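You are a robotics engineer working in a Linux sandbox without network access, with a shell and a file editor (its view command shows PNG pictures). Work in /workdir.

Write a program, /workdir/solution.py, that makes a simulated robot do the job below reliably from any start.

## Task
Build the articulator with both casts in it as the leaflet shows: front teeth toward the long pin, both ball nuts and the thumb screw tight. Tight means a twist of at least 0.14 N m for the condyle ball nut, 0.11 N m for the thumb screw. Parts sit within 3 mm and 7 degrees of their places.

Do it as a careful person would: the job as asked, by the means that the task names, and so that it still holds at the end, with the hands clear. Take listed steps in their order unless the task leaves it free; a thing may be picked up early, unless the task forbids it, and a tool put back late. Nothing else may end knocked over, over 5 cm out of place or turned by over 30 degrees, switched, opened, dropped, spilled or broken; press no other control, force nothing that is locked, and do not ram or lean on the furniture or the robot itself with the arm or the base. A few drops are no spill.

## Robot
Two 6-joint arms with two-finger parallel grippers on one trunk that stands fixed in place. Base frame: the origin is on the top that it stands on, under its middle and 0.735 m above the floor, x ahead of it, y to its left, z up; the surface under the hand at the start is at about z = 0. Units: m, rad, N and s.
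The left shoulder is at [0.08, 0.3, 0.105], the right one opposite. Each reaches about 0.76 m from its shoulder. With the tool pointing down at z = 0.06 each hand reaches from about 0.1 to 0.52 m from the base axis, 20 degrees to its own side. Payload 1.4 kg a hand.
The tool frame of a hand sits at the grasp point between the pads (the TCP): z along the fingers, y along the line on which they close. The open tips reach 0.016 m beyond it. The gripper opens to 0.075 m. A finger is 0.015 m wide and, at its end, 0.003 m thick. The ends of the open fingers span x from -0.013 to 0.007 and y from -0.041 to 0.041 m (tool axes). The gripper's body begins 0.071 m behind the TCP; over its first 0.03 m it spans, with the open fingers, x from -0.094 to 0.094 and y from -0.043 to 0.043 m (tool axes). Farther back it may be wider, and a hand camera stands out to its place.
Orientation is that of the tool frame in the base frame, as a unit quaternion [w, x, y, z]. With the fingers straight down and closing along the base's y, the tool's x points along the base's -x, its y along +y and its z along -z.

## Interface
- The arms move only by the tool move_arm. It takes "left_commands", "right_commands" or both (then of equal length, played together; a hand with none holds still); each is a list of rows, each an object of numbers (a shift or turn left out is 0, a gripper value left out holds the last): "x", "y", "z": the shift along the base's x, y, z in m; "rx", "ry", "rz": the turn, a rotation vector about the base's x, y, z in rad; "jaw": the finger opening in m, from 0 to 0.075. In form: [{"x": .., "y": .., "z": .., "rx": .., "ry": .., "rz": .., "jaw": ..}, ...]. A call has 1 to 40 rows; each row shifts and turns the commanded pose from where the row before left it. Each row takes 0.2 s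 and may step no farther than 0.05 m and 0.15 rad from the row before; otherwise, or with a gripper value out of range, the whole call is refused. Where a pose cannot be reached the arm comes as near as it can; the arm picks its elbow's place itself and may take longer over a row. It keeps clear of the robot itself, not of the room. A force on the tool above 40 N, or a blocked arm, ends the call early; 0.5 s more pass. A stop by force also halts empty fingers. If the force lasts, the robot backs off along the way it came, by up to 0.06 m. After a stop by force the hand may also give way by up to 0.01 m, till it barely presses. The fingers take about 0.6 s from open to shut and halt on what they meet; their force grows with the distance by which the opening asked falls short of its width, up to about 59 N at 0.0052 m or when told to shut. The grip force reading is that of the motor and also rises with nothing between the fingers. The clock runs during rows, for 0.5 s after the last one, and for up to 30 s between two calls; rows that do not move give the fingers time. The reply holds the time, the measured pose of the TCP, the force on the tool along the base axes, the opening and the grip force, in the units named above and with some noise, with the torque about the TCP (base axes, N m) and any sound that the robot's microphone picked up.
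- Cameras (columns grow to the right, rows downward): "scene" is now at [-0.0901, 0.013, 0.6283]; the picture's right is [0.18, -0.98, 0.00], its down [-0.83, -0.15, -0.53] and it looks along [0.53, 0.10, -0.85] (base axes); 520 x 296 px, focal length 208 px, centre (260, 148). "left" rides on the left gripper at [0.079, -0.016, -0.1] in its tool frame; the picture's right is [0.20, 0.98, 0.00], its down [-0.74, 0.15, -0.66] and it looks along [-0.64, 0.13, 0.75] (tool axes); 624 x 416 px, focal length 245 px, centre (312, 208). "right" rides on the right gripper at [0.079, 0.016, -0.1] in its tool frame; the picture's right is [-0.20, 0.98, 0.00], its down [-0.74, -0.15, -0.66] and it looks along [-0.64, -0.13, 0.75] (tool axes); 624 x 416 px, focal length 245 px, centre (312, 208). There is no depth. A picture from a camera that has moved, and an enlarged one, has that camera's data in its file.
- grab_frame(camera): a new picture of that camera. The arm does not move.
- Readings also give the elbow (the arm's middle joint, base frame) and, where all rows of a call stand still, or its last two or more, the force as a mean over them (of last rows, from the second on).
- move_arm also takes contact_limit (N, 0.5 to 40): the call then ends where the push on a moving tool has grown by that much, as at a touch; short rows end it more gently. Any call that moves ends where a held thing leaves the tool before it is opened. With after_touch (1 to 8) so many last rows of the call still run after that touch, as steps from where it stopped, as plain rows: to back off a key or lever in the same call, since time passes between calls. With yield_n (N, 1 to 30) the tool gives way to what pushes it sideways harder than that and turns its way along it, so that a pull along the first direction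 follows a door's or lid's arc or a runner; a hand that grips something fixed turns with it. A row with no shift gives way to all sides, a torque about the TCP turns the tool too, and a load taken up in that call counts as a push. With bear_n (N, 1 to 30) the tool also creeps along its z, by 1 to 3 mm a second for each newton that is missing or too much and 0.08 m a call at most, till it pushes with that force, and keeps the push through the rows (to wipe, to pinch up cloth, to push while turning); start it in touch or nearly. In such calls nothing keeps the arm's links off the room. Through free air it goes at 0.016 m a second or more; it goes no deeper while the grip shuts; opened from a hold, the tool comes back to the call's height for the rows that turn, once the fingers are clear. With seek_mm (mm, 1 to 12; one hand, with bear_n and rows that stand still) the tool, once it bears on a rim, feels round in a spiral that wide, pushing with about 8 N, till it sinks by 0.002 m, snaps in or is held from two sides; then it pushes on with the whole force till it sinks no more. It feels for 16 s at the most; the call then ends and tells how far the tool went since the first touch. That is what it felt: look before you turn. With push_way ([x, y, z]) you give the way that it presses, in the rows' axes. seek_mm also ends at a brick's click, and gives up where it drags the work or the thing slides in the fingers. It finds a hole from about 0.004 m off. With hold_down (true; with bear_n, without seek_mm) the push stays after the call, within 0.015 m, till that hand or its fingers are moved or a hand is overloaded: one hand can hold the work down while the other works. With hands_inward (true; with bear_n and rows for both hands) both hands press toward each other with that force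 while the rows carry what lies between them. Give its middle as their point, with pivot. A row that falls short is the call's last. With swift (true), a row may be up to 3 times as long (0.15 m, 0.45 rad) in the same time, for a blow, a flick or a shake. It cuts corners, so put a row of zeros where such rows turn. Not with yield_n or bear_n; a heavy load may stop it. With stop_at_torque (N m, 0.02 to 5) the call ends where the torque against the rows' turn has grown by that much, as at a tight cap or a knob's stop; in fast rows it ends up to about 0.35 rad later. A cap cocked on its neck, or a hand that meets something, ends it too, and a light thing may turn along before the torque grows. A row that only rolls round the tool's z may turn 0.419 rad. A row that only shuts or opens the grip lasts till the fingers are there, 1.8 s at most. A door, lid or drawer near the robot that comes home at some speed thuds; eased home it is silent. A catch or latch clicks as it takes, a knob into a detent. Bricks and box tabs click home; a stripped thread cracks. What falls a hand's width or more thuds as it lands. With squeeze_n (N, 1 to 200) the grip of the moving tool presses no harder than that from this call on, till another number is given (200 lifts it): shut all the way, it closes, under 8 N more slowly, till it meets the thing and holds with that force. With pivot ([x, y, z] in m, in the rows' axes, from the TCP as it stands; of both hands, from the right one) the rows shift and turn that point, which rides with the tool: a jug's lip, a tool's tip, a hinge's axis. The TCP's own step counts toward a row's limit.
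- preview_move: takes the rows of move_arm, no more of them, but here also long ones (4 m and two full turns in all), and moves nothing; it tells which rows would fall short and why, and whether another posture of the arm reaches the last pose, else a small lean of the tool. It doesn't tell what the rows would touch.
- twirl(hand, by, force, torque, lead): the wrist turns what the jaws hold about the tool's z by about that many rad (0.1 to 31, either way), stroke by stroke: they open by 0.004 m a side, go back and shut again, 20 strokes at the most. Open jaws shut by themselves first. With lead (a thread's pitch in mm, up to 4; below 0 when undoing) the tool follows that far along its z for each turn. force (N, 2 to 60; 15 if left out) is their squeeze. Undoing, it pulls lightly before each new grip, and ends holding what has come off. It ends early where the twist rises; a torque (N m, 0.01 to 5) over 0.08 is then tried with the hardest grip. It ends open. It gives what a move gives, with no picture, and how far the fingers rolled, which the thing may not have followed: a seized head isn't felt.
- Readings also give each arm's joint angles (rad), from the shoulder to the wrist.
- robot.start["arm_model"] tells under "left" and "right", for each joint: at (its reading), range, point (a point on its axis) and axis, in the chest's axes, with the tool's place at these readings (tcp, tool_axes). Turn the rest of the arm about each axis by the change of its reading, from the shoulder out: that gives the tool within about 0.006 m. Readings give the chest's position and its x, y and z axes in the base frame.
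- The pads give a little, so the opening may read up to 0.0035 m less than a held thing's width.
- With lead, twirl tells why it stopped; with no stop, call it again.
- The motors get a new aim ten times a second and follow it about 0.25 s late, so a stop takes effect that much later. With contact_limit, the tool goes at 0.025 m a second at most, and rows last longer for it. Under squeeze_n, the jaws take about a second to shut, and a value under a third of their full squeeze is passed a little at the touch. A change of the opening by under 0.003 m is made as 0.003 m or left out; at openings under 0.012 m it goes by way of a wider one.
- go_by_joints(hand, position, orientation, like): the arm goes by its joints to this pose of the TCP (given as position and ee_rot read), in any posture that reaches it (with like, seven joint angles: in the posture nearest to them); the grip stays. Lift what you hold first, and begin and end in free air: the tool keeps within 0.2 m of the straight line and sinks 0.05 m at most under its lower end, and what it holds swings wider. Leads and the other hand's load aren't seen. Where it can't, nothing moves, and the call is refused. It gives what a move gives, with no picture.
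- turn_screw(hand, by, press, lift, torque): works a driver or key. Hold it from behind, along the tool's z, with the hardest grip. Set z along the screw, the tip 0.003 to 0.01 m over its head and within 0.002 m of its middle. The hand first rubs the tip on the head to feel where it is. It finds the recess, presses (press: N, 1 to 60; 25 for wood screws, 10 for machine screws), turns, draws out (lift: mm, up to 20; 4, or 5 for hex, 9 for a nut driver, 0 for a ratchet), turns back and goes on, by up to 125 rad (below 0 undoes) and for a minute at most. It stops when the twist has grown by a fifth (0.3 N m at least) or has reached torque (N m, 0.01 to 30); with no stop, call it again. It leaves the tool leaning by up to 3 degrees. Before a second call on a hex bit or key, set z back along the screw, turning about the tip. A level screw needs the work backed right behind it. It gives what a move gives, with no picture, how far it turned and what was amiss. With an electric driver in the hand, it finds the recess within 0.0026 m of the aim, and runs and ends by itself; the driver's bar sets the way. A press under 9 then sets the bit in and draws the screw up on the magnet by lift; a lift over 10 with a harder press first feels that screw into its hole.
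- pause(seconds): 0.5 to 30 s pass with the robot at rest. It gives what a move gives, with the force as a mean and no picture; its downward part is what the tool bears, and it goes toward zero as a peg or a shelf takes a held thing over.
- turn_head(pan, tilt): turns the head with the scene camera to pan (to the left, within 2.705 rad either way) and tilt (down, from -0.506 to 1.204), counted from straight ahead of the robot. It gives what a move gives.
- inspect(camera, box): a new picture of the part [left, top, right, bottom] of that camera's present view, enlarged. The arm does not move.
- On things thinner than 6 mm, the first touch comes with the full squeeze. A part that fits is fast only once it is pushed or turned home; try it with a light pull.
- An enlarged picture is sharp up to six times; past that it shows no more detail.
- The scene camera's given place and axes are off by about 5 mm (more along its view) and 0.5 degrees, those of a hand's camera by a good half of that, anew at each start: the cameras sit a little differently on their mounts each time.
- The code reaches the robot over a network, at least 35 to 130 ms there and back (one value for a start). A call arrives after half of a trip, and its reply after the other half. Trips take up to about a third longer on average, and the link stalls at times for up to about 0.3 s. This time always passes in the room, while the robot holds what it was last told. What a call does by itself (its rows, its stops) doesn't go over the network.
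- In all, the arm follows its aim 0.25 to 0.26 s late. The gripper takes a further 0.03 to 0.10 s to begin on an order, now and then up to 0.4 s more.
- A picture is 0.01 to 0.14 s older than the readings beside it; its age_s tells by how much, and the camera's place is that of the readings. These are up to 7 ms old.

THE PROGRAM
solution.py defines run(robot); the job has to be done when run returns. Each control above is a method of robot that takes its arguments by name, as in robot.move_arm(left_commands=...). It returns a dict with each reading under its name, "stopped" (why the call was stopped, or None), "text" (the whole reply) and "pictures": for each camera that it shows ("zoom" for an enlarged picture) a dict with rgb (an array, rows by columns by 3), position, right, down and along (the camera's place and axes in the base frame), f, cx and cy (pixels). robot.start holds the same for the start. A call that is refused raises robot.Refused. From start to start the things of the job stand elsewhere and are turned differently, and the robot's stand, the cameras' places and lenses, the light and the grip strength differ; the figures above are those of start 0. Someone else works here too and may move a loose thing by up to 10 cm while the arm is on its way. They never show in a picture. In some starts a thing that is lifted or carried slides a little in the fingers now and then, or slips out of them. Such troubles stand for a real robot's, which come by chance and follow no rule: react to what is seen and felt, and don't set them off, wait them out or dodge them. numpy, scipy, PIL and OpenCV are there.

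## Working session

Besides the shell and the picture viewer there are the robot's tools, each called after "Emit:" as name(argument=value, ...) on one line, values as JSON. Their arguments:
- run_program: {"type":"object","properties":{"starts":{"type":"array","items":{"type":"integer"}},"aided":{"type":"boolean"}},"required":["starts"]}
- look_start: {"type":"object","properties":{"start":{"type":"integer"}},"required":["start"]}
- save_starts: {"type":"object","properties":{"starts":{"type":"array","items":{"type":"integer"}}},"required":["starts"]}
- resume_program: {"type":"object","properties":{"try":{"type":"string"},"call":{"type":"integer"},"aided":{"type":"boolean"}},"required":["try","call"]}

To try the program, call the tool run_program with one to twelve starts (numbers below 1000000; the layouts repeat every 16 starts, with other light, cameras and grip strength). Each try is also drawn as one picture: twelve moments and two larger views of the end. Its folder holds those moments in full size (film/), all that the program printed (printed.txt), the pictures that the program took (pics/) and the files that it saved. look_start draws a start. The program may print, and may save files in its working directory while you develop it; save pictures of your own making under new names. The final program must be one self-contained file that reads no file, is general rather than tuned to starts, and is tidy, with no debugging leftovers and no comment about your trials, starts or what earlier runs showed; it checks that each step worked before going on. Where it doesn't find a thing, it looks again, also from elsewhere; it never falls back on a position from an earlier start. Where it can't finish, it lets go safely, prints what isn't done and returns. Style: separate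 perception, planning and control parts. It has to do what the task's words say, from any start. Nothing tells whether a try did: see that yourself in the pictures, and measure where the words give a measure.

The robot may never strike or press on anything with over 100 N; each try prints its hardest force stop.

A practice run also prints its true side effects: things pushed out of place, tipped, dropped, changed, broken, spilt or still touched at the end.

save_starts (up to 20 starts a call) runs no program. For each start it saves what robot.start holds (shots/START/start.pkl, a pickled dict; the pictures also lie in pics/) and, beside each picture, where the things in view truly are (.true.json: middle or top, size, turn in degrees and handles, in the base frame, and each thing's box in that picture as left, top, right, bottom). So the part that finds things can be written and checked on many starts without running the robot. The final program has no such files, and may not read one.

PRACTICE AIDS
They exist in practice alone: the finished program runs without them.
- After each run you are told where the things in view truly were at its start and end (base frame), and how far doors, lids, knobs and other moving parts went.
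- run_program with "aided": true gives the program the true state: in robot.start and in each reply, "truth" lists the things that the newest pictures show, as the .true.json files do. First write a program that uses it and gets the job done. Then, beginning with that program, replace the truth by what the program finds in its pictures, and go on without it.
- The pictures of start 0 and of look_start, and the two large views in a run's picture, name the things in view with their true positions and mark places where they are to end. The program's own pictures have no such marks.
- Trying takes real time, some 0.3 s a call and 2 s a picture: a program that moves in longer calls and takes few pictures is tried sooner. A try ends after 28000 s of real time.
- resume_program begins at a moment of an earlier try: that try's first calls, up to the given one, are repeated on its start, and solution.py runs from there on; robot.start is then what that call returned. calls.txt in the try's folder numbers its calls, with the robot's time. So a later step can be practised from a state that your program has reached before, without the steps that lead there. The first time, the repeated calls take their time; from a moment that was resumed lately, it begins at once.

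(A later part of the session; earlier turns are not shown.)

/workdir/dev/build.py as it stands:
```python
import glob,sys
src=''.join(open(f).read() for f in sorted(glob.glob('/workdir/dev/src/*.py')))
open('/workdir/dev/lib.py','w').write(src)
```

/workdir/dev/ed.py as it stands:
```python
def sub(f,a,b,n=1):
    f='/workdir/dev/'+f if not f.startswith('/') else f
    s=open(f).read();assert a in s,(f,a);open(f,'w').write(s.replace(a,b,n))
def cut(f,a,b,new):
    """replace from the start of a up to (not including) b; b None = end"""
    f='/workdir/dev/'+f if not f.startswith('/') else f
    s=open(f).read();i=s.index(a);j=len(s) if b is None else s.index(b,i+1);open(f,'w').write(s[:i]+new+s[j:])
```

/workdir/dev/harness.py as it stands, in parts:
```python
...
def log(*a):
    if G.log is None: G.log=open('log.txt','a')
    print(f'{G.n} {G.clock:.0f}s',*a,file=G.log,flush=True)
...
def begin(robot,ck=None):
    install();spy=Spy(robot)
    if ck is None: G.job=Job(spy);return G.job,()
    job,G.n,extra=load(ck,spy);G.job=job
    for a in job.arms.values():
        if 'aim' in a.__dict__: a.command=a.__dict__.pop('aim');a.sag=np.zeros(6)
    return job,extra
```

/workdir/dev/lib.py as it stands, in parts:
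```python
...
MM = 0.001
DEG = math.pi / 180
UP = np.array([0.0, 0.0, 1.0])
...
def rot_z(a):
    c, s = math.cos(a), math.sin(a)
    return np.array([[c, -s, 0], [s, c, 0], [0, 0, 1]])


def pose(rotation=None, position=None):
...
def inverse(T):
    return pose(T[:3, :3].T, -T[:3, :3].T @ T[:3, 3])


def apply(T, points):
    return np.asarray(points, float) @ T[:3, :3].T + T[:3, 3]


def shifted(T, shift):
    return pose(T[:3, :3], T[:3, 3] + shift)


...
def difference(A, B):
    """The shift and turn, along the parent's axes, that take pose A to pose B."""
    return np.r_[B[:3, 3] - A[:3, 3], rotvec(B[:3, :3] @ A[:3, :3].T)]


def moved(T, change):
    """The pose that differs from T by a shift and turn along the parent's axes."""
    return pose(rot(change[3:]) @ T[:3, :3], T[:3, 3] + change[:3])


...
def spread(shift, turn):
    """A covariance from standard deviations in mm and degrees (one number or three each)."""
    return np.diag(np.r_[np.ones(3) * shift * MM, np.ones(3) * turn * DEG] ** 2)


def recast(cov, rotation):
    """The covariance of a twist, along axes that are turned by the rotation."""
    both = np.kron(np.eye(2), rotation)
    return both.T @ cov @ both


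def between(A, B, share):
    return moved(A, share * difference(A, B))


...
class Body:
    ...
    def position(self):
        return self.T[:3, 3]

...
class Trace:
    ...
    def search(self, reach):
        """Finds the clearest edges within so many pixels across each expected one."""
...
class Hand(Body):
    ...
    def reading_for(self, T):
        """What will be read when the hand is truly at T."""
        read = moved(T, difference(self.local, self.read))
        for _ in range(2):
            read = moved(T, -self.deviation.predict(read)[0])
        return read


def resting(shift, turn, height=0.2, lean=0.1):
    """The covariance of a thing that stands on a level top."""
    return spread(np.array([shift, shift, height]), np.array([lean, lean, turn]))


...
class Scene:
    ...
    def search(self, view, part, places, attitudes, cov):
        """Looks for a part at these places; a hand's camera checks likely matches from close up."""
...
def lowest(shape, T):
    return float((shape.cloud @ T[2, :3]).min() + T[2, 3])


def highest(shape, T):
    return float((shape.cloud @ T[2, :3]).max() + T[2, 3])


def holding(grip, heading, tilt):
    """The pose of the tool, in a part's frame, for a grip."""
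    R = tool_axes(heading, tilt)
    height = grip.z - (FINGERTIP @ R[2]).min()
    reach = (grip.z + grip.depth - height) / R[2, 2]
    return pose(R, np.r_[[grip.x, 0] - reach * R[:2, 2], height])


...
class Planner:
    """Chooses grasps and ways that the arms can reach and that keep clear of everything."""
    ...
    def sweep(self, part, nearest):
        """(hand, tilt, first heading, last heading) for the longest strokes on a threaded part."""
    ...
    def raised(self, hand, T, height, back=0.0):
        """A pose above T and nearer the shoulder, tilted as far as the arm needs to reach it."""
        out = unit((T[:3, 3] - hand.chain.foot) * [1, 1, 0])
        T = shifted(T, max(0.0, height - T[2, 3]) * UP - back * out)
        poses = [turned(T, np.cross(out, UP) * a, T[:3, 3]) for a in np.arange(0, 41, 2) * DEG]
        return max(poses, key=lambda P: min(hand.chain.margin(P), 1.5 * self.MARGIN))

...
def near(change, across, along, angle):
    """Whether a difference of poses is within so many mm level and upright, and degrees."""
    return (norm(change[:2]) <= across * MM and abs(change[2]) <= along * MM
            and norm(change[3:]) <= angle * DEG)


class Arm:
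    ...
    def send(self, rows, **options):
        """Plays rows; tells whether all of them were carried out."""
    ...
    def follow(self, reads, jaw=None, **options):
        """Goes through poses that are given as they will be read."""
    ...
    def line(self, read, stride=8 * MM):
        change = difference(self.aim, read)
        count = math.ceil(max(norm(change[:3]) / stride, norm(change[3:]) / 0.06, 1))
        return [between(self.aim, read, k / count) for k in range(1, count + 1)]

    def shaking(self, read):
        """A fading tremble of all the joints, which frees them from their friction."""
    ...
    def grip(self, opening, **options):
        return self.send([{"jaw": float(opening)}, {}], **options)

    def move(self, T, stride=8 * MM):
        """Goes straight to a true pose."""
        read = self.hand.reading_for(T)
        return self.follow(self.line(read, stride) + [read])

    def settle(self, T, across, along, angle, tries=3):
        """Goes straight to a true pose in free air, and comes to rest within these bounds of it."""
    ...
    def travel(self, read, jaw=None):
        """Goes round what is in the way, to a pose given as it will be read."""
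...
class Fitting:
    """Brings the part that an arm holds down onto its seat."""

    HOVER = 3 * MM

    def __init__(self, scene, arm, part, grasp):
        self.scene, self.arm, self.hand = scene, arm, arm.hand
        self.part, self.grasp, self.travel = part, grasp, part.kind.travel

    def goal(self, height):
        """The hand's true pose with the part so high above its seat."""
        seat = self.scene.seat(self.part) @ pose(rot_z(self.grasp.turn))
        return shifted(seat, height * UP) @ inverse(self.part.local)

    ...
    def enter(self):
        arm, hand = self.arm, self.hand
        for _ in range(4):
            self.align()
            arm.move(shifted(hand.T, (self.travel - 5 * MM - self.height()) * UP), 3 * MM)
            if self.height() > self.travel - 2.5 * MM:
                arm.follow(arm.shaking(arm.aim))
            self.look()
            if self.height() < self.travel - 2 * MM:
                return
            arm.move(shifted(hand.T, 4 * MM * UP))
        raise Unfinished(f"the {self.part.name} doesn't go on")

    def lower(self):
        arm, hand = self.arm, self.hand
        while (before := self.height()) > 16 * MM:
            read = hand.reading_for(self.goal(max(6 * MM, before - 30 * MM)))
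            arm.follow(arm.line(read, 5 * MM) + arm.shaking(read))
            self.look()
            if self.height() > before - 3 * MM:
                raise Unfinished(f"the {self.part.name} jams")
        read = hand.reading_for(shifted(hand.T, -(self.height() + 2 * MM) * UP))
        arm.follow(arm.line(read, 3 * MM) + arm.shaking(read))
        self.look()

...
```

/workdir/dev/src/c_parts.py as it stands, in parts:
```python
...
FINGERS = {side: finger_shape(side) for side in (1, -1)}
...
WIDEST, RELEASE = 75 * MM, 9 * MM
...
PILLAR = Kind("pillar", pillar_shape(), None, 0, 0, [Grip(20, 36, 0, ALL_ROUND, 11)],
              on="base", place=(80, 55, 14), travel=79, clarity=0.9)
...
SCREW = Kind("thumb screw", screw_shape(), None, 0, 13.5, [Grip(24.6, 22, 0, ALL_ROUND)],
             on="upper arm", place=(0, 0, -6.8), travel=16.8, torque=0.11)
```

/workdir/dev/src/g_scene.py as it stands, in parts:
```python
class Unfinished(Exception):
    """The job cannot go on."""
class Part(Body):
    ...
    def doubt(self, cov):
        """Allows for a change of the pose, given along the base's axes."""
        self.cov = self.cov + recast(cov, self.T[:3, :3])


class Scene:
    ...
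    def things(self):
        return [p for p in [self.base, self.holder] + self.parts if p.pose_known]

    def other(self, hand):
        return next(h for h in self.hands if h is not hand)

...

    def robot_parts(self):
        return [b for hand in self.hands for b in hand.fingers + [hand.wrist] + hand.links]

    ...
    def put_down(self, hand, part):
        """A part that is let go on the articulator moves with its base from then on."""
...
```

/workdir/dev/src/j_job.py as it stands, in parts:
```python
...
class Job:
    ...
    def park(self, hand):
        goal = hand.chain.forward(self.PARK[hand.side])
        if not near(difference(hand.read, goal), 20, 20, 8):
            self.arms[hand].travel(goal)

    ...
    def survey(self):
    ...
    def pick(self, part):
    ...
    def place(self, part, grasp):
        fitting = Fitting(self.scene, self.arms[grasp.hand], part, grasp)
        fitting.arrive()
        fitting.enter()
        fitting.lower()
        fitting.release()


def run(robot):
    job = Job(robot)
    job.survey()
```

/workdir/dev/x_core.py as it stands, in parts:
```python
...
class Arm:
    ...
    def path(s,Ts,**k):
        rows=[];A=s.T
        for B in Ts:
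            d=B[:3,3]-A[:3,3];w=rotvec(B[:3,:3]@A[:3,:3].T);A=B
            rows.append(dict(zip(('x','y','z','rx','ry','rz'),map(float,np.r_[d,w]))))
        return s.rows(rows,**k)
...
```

```bash
cd /workdir/dev; cat > src/i_fit.py <<'EOF'


class Fitting:
    """Brings the part that an arm holds down onto its seat."""

    HOVER = 3 * MM

    def __init__(self, scene, arm, part, grasp):
        self.scene, self.arm, self.hand = scene, arm, arm.hand
        self.part, self.grasp = part, grasp
        self.touch, self.rest = part.kind.travel, part.kind.thread

    def goal(self, height):
        """The hand's true pose with the part so high above its seat."""
        seat = self.scene.seat(self.part) @ pose(rot_z(self.grasp.turn))
        return shifted(seat, height * UP) @ inverse(self.part.local)

    def height(self):
        return self.scene.height(self.part)

    def joint(self):
        cloud = self.part.shape.cloud
        low = apply(self.part.T, cloud[cloud[:, 2] < 40 * MM])
        return np.r_[low, low - 20 * MM * UP]

    def look(self):
        part = self.part
        part.cov = part.cov + recast(spread([0.5, 0.1, 0.5], [0.2, 0.8, 0.2]), part.local[:3, :3])
        self.scene.base.doubt(resting(0.5, 0.3, 0.01, 0.01))
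        return self.scene.look(self.hand, self.joint, overhead=True)

    def arrive(self):
        self.arm.travel(self.hand.reading_for(self.goal(self.touch + Planner.ARRIVAL)))
        self.look()

    def align(self):
        height = self.touch + self.HOVER
        for k in range(4):
            self.arm.settle(self.goal(height), 0.6, 1.6, 0.6)
            self.look()
            if near(difference(self.hand.T, self.goal(height)), 0.7 + 0.1 * k, 2.2, 0.9):
                break

    def sink(self, height, stride, stir=0.0):
        """Goes down to a height, stirs round in a circle there if asked, and trembles."""
        read = self.hand.reading_for(self.goal(height))
        ring = [shifted(read, stir * rot_z(a)[0]) for a in np.arange(12) * math.pi / 4 if stir]
        self.arm.follow(self.arm.line(read, stride) + ring + self.arm.shaking(read))
        self.look()

    def enter(self):
        for attempt in range(4):
            self.align()
            for stir in (0.0, 2 * MM):
                self.sink(self.touch - 5 * MM, 3 * MM, stir)
                if self.height() < self.touch - 2 * MM:
                    return
            self.arm.move(shifted(self.hand.T, 8 * MM * UP))
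        raise Unfinished(f"the {self.part.name} doesn't go on")

    def lower(self):
        while (before := self.height()) > self.rest + 16 * MM:
            self.sink(max(self.rest + 6 * MM, before - 30 * MM), 5 * MM)
            if self.height() > before - 3 * MM:
                raise Unfinished(f"the {self.part.name} jams")
        for deeper, stir in ((2 * MM, 0.0), (5 * MM, 1.5 * MM)):
            if self.height() > self.rest + 1.0 * MM:
                self.sink(self.rest - deeper, 3 * MM, stir)

    def release(self):
        scene, arm, hand, part = self.scene, self.arm, self.hand, self.part
        arm.follow([between(arm.aim, hand.read, 0.7)])
        arm.grip(min(WIDEST, self.grasp.grip.width + RELEASE))
        scene.put_down(hand, part)
        top = highest(part.shape, part.T) + (20 * MM if part.kind is PILLAR else 0)
        arm.move(shifted(hand.T, (top + 10 * MM - lowest(FINGERS[1], hand.T)) * UP))
        scene.look(hand, part.cloud, overhead=True)
EOF
cat > src/i_screw.py <<'EOF'


class Screwing:
    """Runs a threaded part down in strokes about its own axis, and tightens it."""

    PITCH = 1.0 * MM
    LIGHT, HARDEST = 14.0, 200.0
    NEARLY_DOWN = 1.3 * MM
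    FRICTION = 0.09

    def __init__(self, scene, arm, part, tilt, first, last):
        self.scene, self.arm, self.hand, self.part = scene, arm, arm.hand, part
        self.grip, self.tilt = part.kind.grips[0], tilt
        self.headings = np.linspace(first, last, 1 + math.ceil((first - last) / 0.135))
        self.opening = self.grip.width + 11 * MM
        self.sags, self.level = None, scene.height(part)

    def goal(self, heading):
        centre = np.r_[self.part.position[:2], self.scene.seat(self.part)[2, 3] + self.level]
        return pose(None, centre) @ holding(self.grip, heading, self.tilt)

    def look(self):
        self.part.doubt(resting(0.2, 0.1, 1.0, 0.3))
        self.scene.base.doubt(resting(0.7, 0.4, 0.01, 0.01))
        self.scene.look(self.hand, self.part.cloud, overhead=True)
        self.level = self.scene.height(self.part)

    def arrive(self):
        goal = self.goal(self.headings[-1])
        above = self.arm.planner.raised(self.hand, self.hand.reading_for(goal), goal[2, 3] + 35 * MM)
        self.arm.travel(above, self.opening)
        self.look()
        self.arm.move(self.goal(self.headings[-1]))

    def rehearse(self):
        """With open fingers, learns how the hand lies and sags along the stroke."""
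        arm, hand = self.arm, self.hand
        stops, sags = [len(self.headings) - 1, len(self.headings) // 2, 0], []
        for start, stop in zip(stops[:1] + stops, stops):
            way = self.headings[stop:start + 1][::-1]
            arm.follow([hand.reading_for(self.goal(h)) for h in way])
            self.look()
            arm.settle(self.goal(way[-1]), 0.8, 1.2, 0.7)
            sags.append(arm.sag)
        self.sags = np.polyfit(self.headings[stops], np.array(sags), 2)

    def turn(self, headings, pitch, rest=0):
        """Goes through these headings, sinking by the pitch for each whole turn."""
        reads = []
        for heading in headings:
            goal = shifted(self.goal(heading), pitch * (heading - self.headings[0]) / math.tau * UP)
            reads.append(moved(self.hand.reading_for(goal),
                               self.arm.sag - np.polyval(self.sags, heading)))
        self.arm.follow(reads + reads[-1:] * rest)

    def stroke(self):
        self.arm.grip(0.0, squeeze_n=self.LIGHT)
        self.turn(self.headings[1:], self.PITCH)
        self.back()

    def back(self):
        self.arm.send([{"jaw": self.opening}])
        self.level = max(0.0, self.level - self.PITCH * np.ptp(self.headings) / math.tau)
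        self.turn(self.headings[-2::-1], 0.0)

    def run_down(self):
        advance, idle = self.PITCH * np.ptp(self.headings) / math.tau, 0
        while (before := self.level) > self.NEARLY_DOWN:
            strokes = min(4, math.ceil((before - self.NEARLY_DOWN) / advance))
            for _ in range(strokes):
                self.stroke()
            self.look()
            idle = idle + strokes if self.level > before - 0.4 * strokes * advance else 0
            if idle >= 8:
                return

    def tighten(self):
        """Turns step by step with the hardest grip, till the twist is well over what is asked."""
        enough = 1.5 * self.part.kind.torque + self.FRICTION
        for _ in range(8):
            self.arm.grip(0.0, squeeze_n=self.HARDEST)
            heading, twist = self.headings[0], 0.0
            while heading > self.headings[-1] and twist < enough:
                stride = (5 if twist < self.FRICTION + 0.05 else 2) * DEG
                way = np.maximum(heading - stride * np.arange(1, 3), self.headings[-1])
                self.turn(way, self.PITCH, rest=2)
                heading, twist = way[-1], self.arm.reply[self.hand.side + "_ft_torque"][2]
            if twist >= enough:
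                self.turn([heading + 2 * DEG], self.PITCH)
                return True
            self.back()
            self.look()
        return False

    def leave(self):
        arm, hand = self.arm, self.hand
        arm.grip(self.opening)
        top = highest(self.part.shape, self.part.T)
        arm.move(shifted(hand.T, (top + 10 * MM - lowest(FINGERS[1], hand.T)) * UP))
        self.look()
EOF
python3 - <<'EOF'
import sys; sys.path.insert(0,'.')
from ed import *
sub('src/g_scene.py','''    def robot_parts(self):''','''    def height(self, part):
        return part.position[2] - self.seat(part)[2, 3]

    def robot_parts(self):''')
sub('src/c_parts.py','travel=16.8, torque=0.11','travel=16.8, thread=6.6, torque=0.11')
cut('src/j_job.py','def run(robot):',None,'''    def tighten(self, part, nearest):
        hand, *stroke = self.planner.sweep(part, nearest)
        self.park(self.scene.other(hand))
        screwing = Screwing(self.scene, self.arms[hand], part, *stroke)
        screwing.arrive()
        screwing.rehearse()
        screwing.run_down()
        tight = screwing.tighten()
        screwing.leave()
        if not tight:
            raise Unfinished(f"the {part.name} doesn't get tight")

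    def build(self):
        for part in self.scene.parts:
            if not part.fitted:
                grasp = self.pick(part)
                self.place(part, grasp)
                if part.kind.thread:
                    self.tighten(part, grasp.hand)
                part.fitted = True
        for hand in self.scene.hands:
            self.park(hand)


def run(robot):
    job = Job(robot)
    job.survey()
    job.build()
''')
sub('src/j_job.py','''        fitting.release()


    def tighten''','''        fitting.release()

    def tighten''')
EOF
python3 build.py; cat > ../solution.py <<'EOF'
import sys; sys.path.insert(0,'/workdir/dev')
from harness import *
def run(robot):
    J,_=begin(robot)
    try:
        J.survey();log('known',len(J.scene.things()));J.build()
    except Exception:
        log(traceback.format_exc()[-600:]);print(traceback.format_exc()[-300:])
EOF
python3 -c "import harness"
```

```text
(no output)
```

Emit:
run_program(starts=[16,19,23,29])

```text
start 16: the program ran to its end; ended at 90 s after 72 calls; force stops 0; side effects: art pillar is still touched; picture: runs/017_start16/film.png
truly, at the start (base frame, m): pillar middle [0.317, 0.446, 0.038], turned -96.0 degrees; pillar middle [0.311, 0.391, 0.038], turned -96.0 degrees; cross bar middle [0.494, 0.353, 0.021], turned -96.0 degrees; incisal table middle [0.246, -0.17, 0.014], turned -96.0 degrees; lower mounting plate middle [0.305, 0.321, 0.015], turned -96.0 degrees; lower cast middle [0.383, 0.223, 0.025], turned -96.0 degrees; wax bite middle [0.473, 0.215, 0.014], turned -96.0 degrees; upper cast middle [0.288, 0.222, 0.029], turned -96.0 degrees; upper mounting plate middle [0.468, -0.087, 0.021], turned -96.0 degrees; upper arm middle [0.378,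 -0.239, 0.025], turned -96.0 degrees; incisal pin middle [0.236, -0.281, 0.064], turned -96.0 degrees; condyle ball nut middle [0.405, 0.422, 0.023], turned -96.0 degrees; condyle ball nut middle [0.4, 0.367, 0.023], turned -96.0 degrees; thumb screw middle [0.24, -0.23, 0.038], turned -96.0 degrees; articulator base middle [0.361, 0.074, 0.055], turned -96.0 degrees; articulator work board middle [0.366, 0.074, 0.019], turned -96.0 degrees
truly, at the end (base frame, m): pillar middle [0.425, 0.014, 0.118], turned -150.0 degrees; cross bar middle [0.494, 0.353, 0.021], turned -96.0 degrees; incisal table middle [0.246, -0.17, 0.014], turned -96.0 degrees; lower mounting plate middle [0.305, 0.321, 0.015], turned -96.0 degrees; lower cast middle [0.383, 0.223, 0.025], turned -96.0 degrees; wax bite middle [0.473, 0.215, 0.014], turned -96.0 degrees; upper cast middle [0.288, 0.222, 0.029], turned -96.0 degrees; upper mounting plate middle [0.468, -0.087, 0.021], turned -96.0 degrees; upper arm middle [0.378, -0.239, 0.025], turned -96.0 degrees; incisal pin middle [0.236, -0.281, 0.064], turned -96.0 degrees; thumb screw middle [0.24, -0.23, 0.038], turned -96.0 degrees; articulator base middle [0.361, 0.074, 0.055], turned -96.0 degrees; articulator work board middle [0.366, 0.074, 0.019], turned -96.0 degrees; leaflet middle [0.635, 0.067, 0.133], turned -96.0 degrees
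^^^^^^^^^^
  File "/workdir/dev/harness.py", line 82, in g
    r=f(J,*a,**k)
  File "/workdir/dev/lib.py", line 1948, in place
    fitting.lower()
    ~~~~~~~~~~~~~^^
  File "/workdir/dev/lib.py", line 1760, in lower
    raise Unfinished(f"the {self.part.name} jams")
lib.Unfinished: the pillar jams

start 19: the program ran to its end; ended at 1534 s after 1086 calls; force stops 0; side effects: none; picture: runs/017_start19/film.png
truly, at the start (base frame, m): pillar middle [0.18, 0.498, 0.038], turned -81.0 degrees; pillar middle [0.188, 0.443, 0.038], turned -81.0 degrees; cross bar middle [0.374, 0.451, 0.021], turned -81.0 degrees; incisal table middle [0.263, -0.117, 0.014], turned -81.0 degrees; lower mounting plate middle [0.199, 0.374, 0.015], turned -81.0 degrees; lower cast middle [0.299, 0.298, 0.025], turned -81.0 degrees; wax bite middle [0.388, 0.312, 0.014], turned -81.0 degrees; upper cast middle [0.207, 0.274, 0.029], turned -81.0 degrees; upper mounting plate middle [0.458, 0.019, 0.021], turned -81.0 degrees; upper arm middle [0.408, -0.15, 0.025], turned -81.0 degrees; incisal pin middle [0.28, -0.226, 0.064], turned -81.0 degrees; condyle ball nut middle [0.271, 0.496, 0.023], turned -81.0 degrees; condyle ball nut middle [0.279, 0.442, 0.023], turned -81.0 degrees; thumb screw middle [0.272, -0.176, 0.038], turned -81.0 degrees
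truly, at the end (base frame, m): pillar middle [0.393, 0.107, 0.051], turned 172.0 degrees; pillar middle [0.375, 0.216, 0.051], turned -136.0 degrees; cross bar middle [0.384, 0.162, 0.086], turned 99.0 degrees; incisal table middle [0.246, 0.138, 0.028], turned -65.0 degrees; lower cast middle [0.303, 0.148, 0.047], turned -82.0 degrees; wax bite middle [0.303, 0.149, 0.066], turned -83.0 degrees; upper cast middle [0.303, 0.149, 0.084], turned -84.0 degrees; upper mounting plate middle [0.305, 0.15, 0.106], turned -85.0 degrees; upper arm middle [0.312, 0.151, 0.119], turned -81.0 degrees; incisal pin middle [0.246, 0.14, 0.089], turned -51.0 degrees; condyle ball nut middle [0.374, 0.216, 0.106], turned -156.0 degrees; condyle ball nut middle [0.393, 0.108, 0.106], turned -147.0 degrees; thumb screw middle [0.305, 0.15, 0.121], turned -78.0 degrees

start 23: the program ran to its end; ended at 1325 s after 944 calls; force stops 0; side effects: none; picture: runs/017_start23/film.png
truly, at the start (base frame, m): pillar middle [0.348, 0.393, 0.038], turned -100.0 degrees; pillar middle [0.338, 0.339, 0.038], turned -100.0 degrees; cross bar middle [0.517, 0.288, 0.021], turned -100.0 degrees; incisal table middle [0.231, -0.216, 0.014], turned -100.0 degrees; lower mounting plate middle [0.326, 0.27, 0.015], turned -100.0 degrees; lower cast middle [0.397, 0.166, 0.025], turned -100.0 degrees; wax bite middle [0.486, 0.151, 0.014], turned -100.0 degrees; upper cast middle [0.302, 0.173, 0.029], turned -100.0 degrees; upper mounting plate middle [0.459, -0.149, 0.021], turned -100.0 degrees; upper arm middle [0.357, -0.294, 0.025], turned -100.0 degrees; incisal pin middle [0.213, -0.325, 0.064], turned -100.0 degrees; condyle ball nut middle [0.434, 0.363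, 0.023], turned -100.0 degrees; condyle ball nut middle [0.424, 0.309, 0.023], turned -100.0 degrees; thumb screw middle [0.221, -0.275, 0.038], turned -100.0 degrees; articulator base middle [0.364, 0.02, 0.055], turned -100.0 degrees; articulator work board middle [0.368, 0.019, 0.019], turned -100.0 degrees
truly, at the end (base frame, m): pillar middle [0.442, 0.063, 0.051], turned -153.0 degrees; pillar middle [0.425, -0.045, 0.051], turned -144.0 degrees; cross bar middle [0.434, 0.01, 0.086], turned 81.0 degrees; incisal table middle [0.296, 0.032, 0.028], turned -80.0 degrees; lower mounting plate middle [0.355, 0.021, 0.029], turned 81.0 degrees; lower cast middle [0.353, 0.021, 0.047], turned -99.0 degrees; wax bite middle [0.354, 0.021, 0.066], turned -99.0 degrees; upper cast middle [0.354, 0.021, 0.084], turned -99.0 degrees; upper mounting plate middle [0.355, 0.021, 0.106], turned -99.0 degrees; upper arm middle [0.363, 0.02, 0.12], turned -99.0 degrees; incisal pin middle [0.213, -0.325, 0.064], turned -99.0 degrees; condyle ball nut middle [0.442, 0.063, 0.106], turned -157.0 degrees; condyle ball nut middle [0.425, -0.045, 0.106], turned -155.0 degrees; thumb screw middle [0.221, -0.275, 0.038], turned -100.0 degrees; articulator work board middle [0.368, 0.019, 0.019], turned -100.0 degrees; articulator base middle [0.365, 0.02, 0.055], turned -99.0 degrees
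dev/lib.py", line 1930, in pick
    arm.travel(above, grasp.opening)
    ~~~~~~~~~~^^^^^^^^^^^^^^^^^^^^^^
  File "/workdir/dev/lib.py", line 1695, in travel
    raise Unfinished(f"the {hand.side} arm doesn't get to where it is needed")
lib.Unfinished: the right arm doesn't get to where it is needed

start 29: the program ran to its end; ended at 1004 s after 684 calls; force stops 0; side effects: none; picture: runs/017_start29/film.png
truly, at the start (base frame, m): pillar middle [0.228, 0.485, 0.038], turned -84.0 degrees; cross bar middle [0.42, 0.429, 0.021], turned -84.0 degrees; incisal table middle [0.28, -0.133, 0.014], turned -84.0 degrees; lower mounting plate middle [0.241, 0.361, 0.015], turned -84.0 degrees; lower cast middle [0.337, 0.28, 0.025], turned -84.0 degrees; wax bite middle [0.427, 0.289, 0.014], turned -84.0 degrees; upper cast middle [0.244, 0.26, 0.029], turned -84.0 degrees; upper mounting plate middle [0.482, -0.007, 0.021], turned -84.0 degrees; upper arm middle [0.423, -0.174, 0.025], turned -84.0 degrees; incisal pin middle [0.292, -0.243, 0.064], turned -84.0 degrees; condyle ball nut middle [0.319, 0.479, 0.023], turned -84.0 degrees; condyle ball nut middle [0.325, 0.424, 0.023], turned -84.0 degrees; thumb screw middle [0.286, -0.193, 0.038], turned -84.0 degrees; articulator base middle [0.345, 0.13, 0.055], turned -84.0 degrees; articulator work board middle [0.349, 0.13, 0.019], turned -84.0 degrees; leaflet middle [0.609, 0.191, 0.133], turned -87.0 degrees
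truly, at the end (base frame, m): pillar middle [0.228, 0.485, 0.038], turned -84.0 degrees; pillar middle [0.426, 0.085, 0.052], turned -137.0 degrees; cross bar middle [0.417, 0.14, 0.086], turned 98.0 degrees; incisal table middle [0.28, -0.133, 0.014], turned -84.0 degrees; lower mounting plate middle [0.241, 0.361, 0.015], turned -84.0 degrees; lower cast middle [0.337, 0.28, 0.025], turned -84.0 degrees; wax bite middle [0.427, 0.289, 0.014], turned -84.0 degrees; upper cast middle [0.244, 0.26, 0.029], turned -84.0 degrees; upper mounting plate middle [0.482, -0.007, 0.021], turned -84.0 degrees; upper arm middle [0.423, -0.174, 0.025], turned -84.0 degrees; incisal pin middle [0.291, -0.242, 0.064], turned -84.0 degrees; condyle ball nut middle [0.411, 0.195, 0.105], turned -107.0 degrees; condyle ball nut middle [0.425, 0.086, 0.106], turned -175.0 degrees; thumb screw middle [0.286, -0.193, 0.038], turned -84.0 degrees; articulator base middle [0.349, 0.131, 0.055], turned -82.0 degrees; articulator work board middle [0.349, 0.13, 0.019], turned -84.0 degrees
build
    self.tighten(part, grasp.hand)
    ~~~~~~~~~~~~^^^^^^^^^^^^^^^^^^
  File "/workdir/dev/harness.py", line 82, in g
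    r=f(J,*a,**k)
  File "/workdir/dev/lib.py", line 1961, in tighten
    raise Unfinished(f"the {part.name} doesn't get tight")
lib.Unfinished: the ball nut doesn't get tight
```

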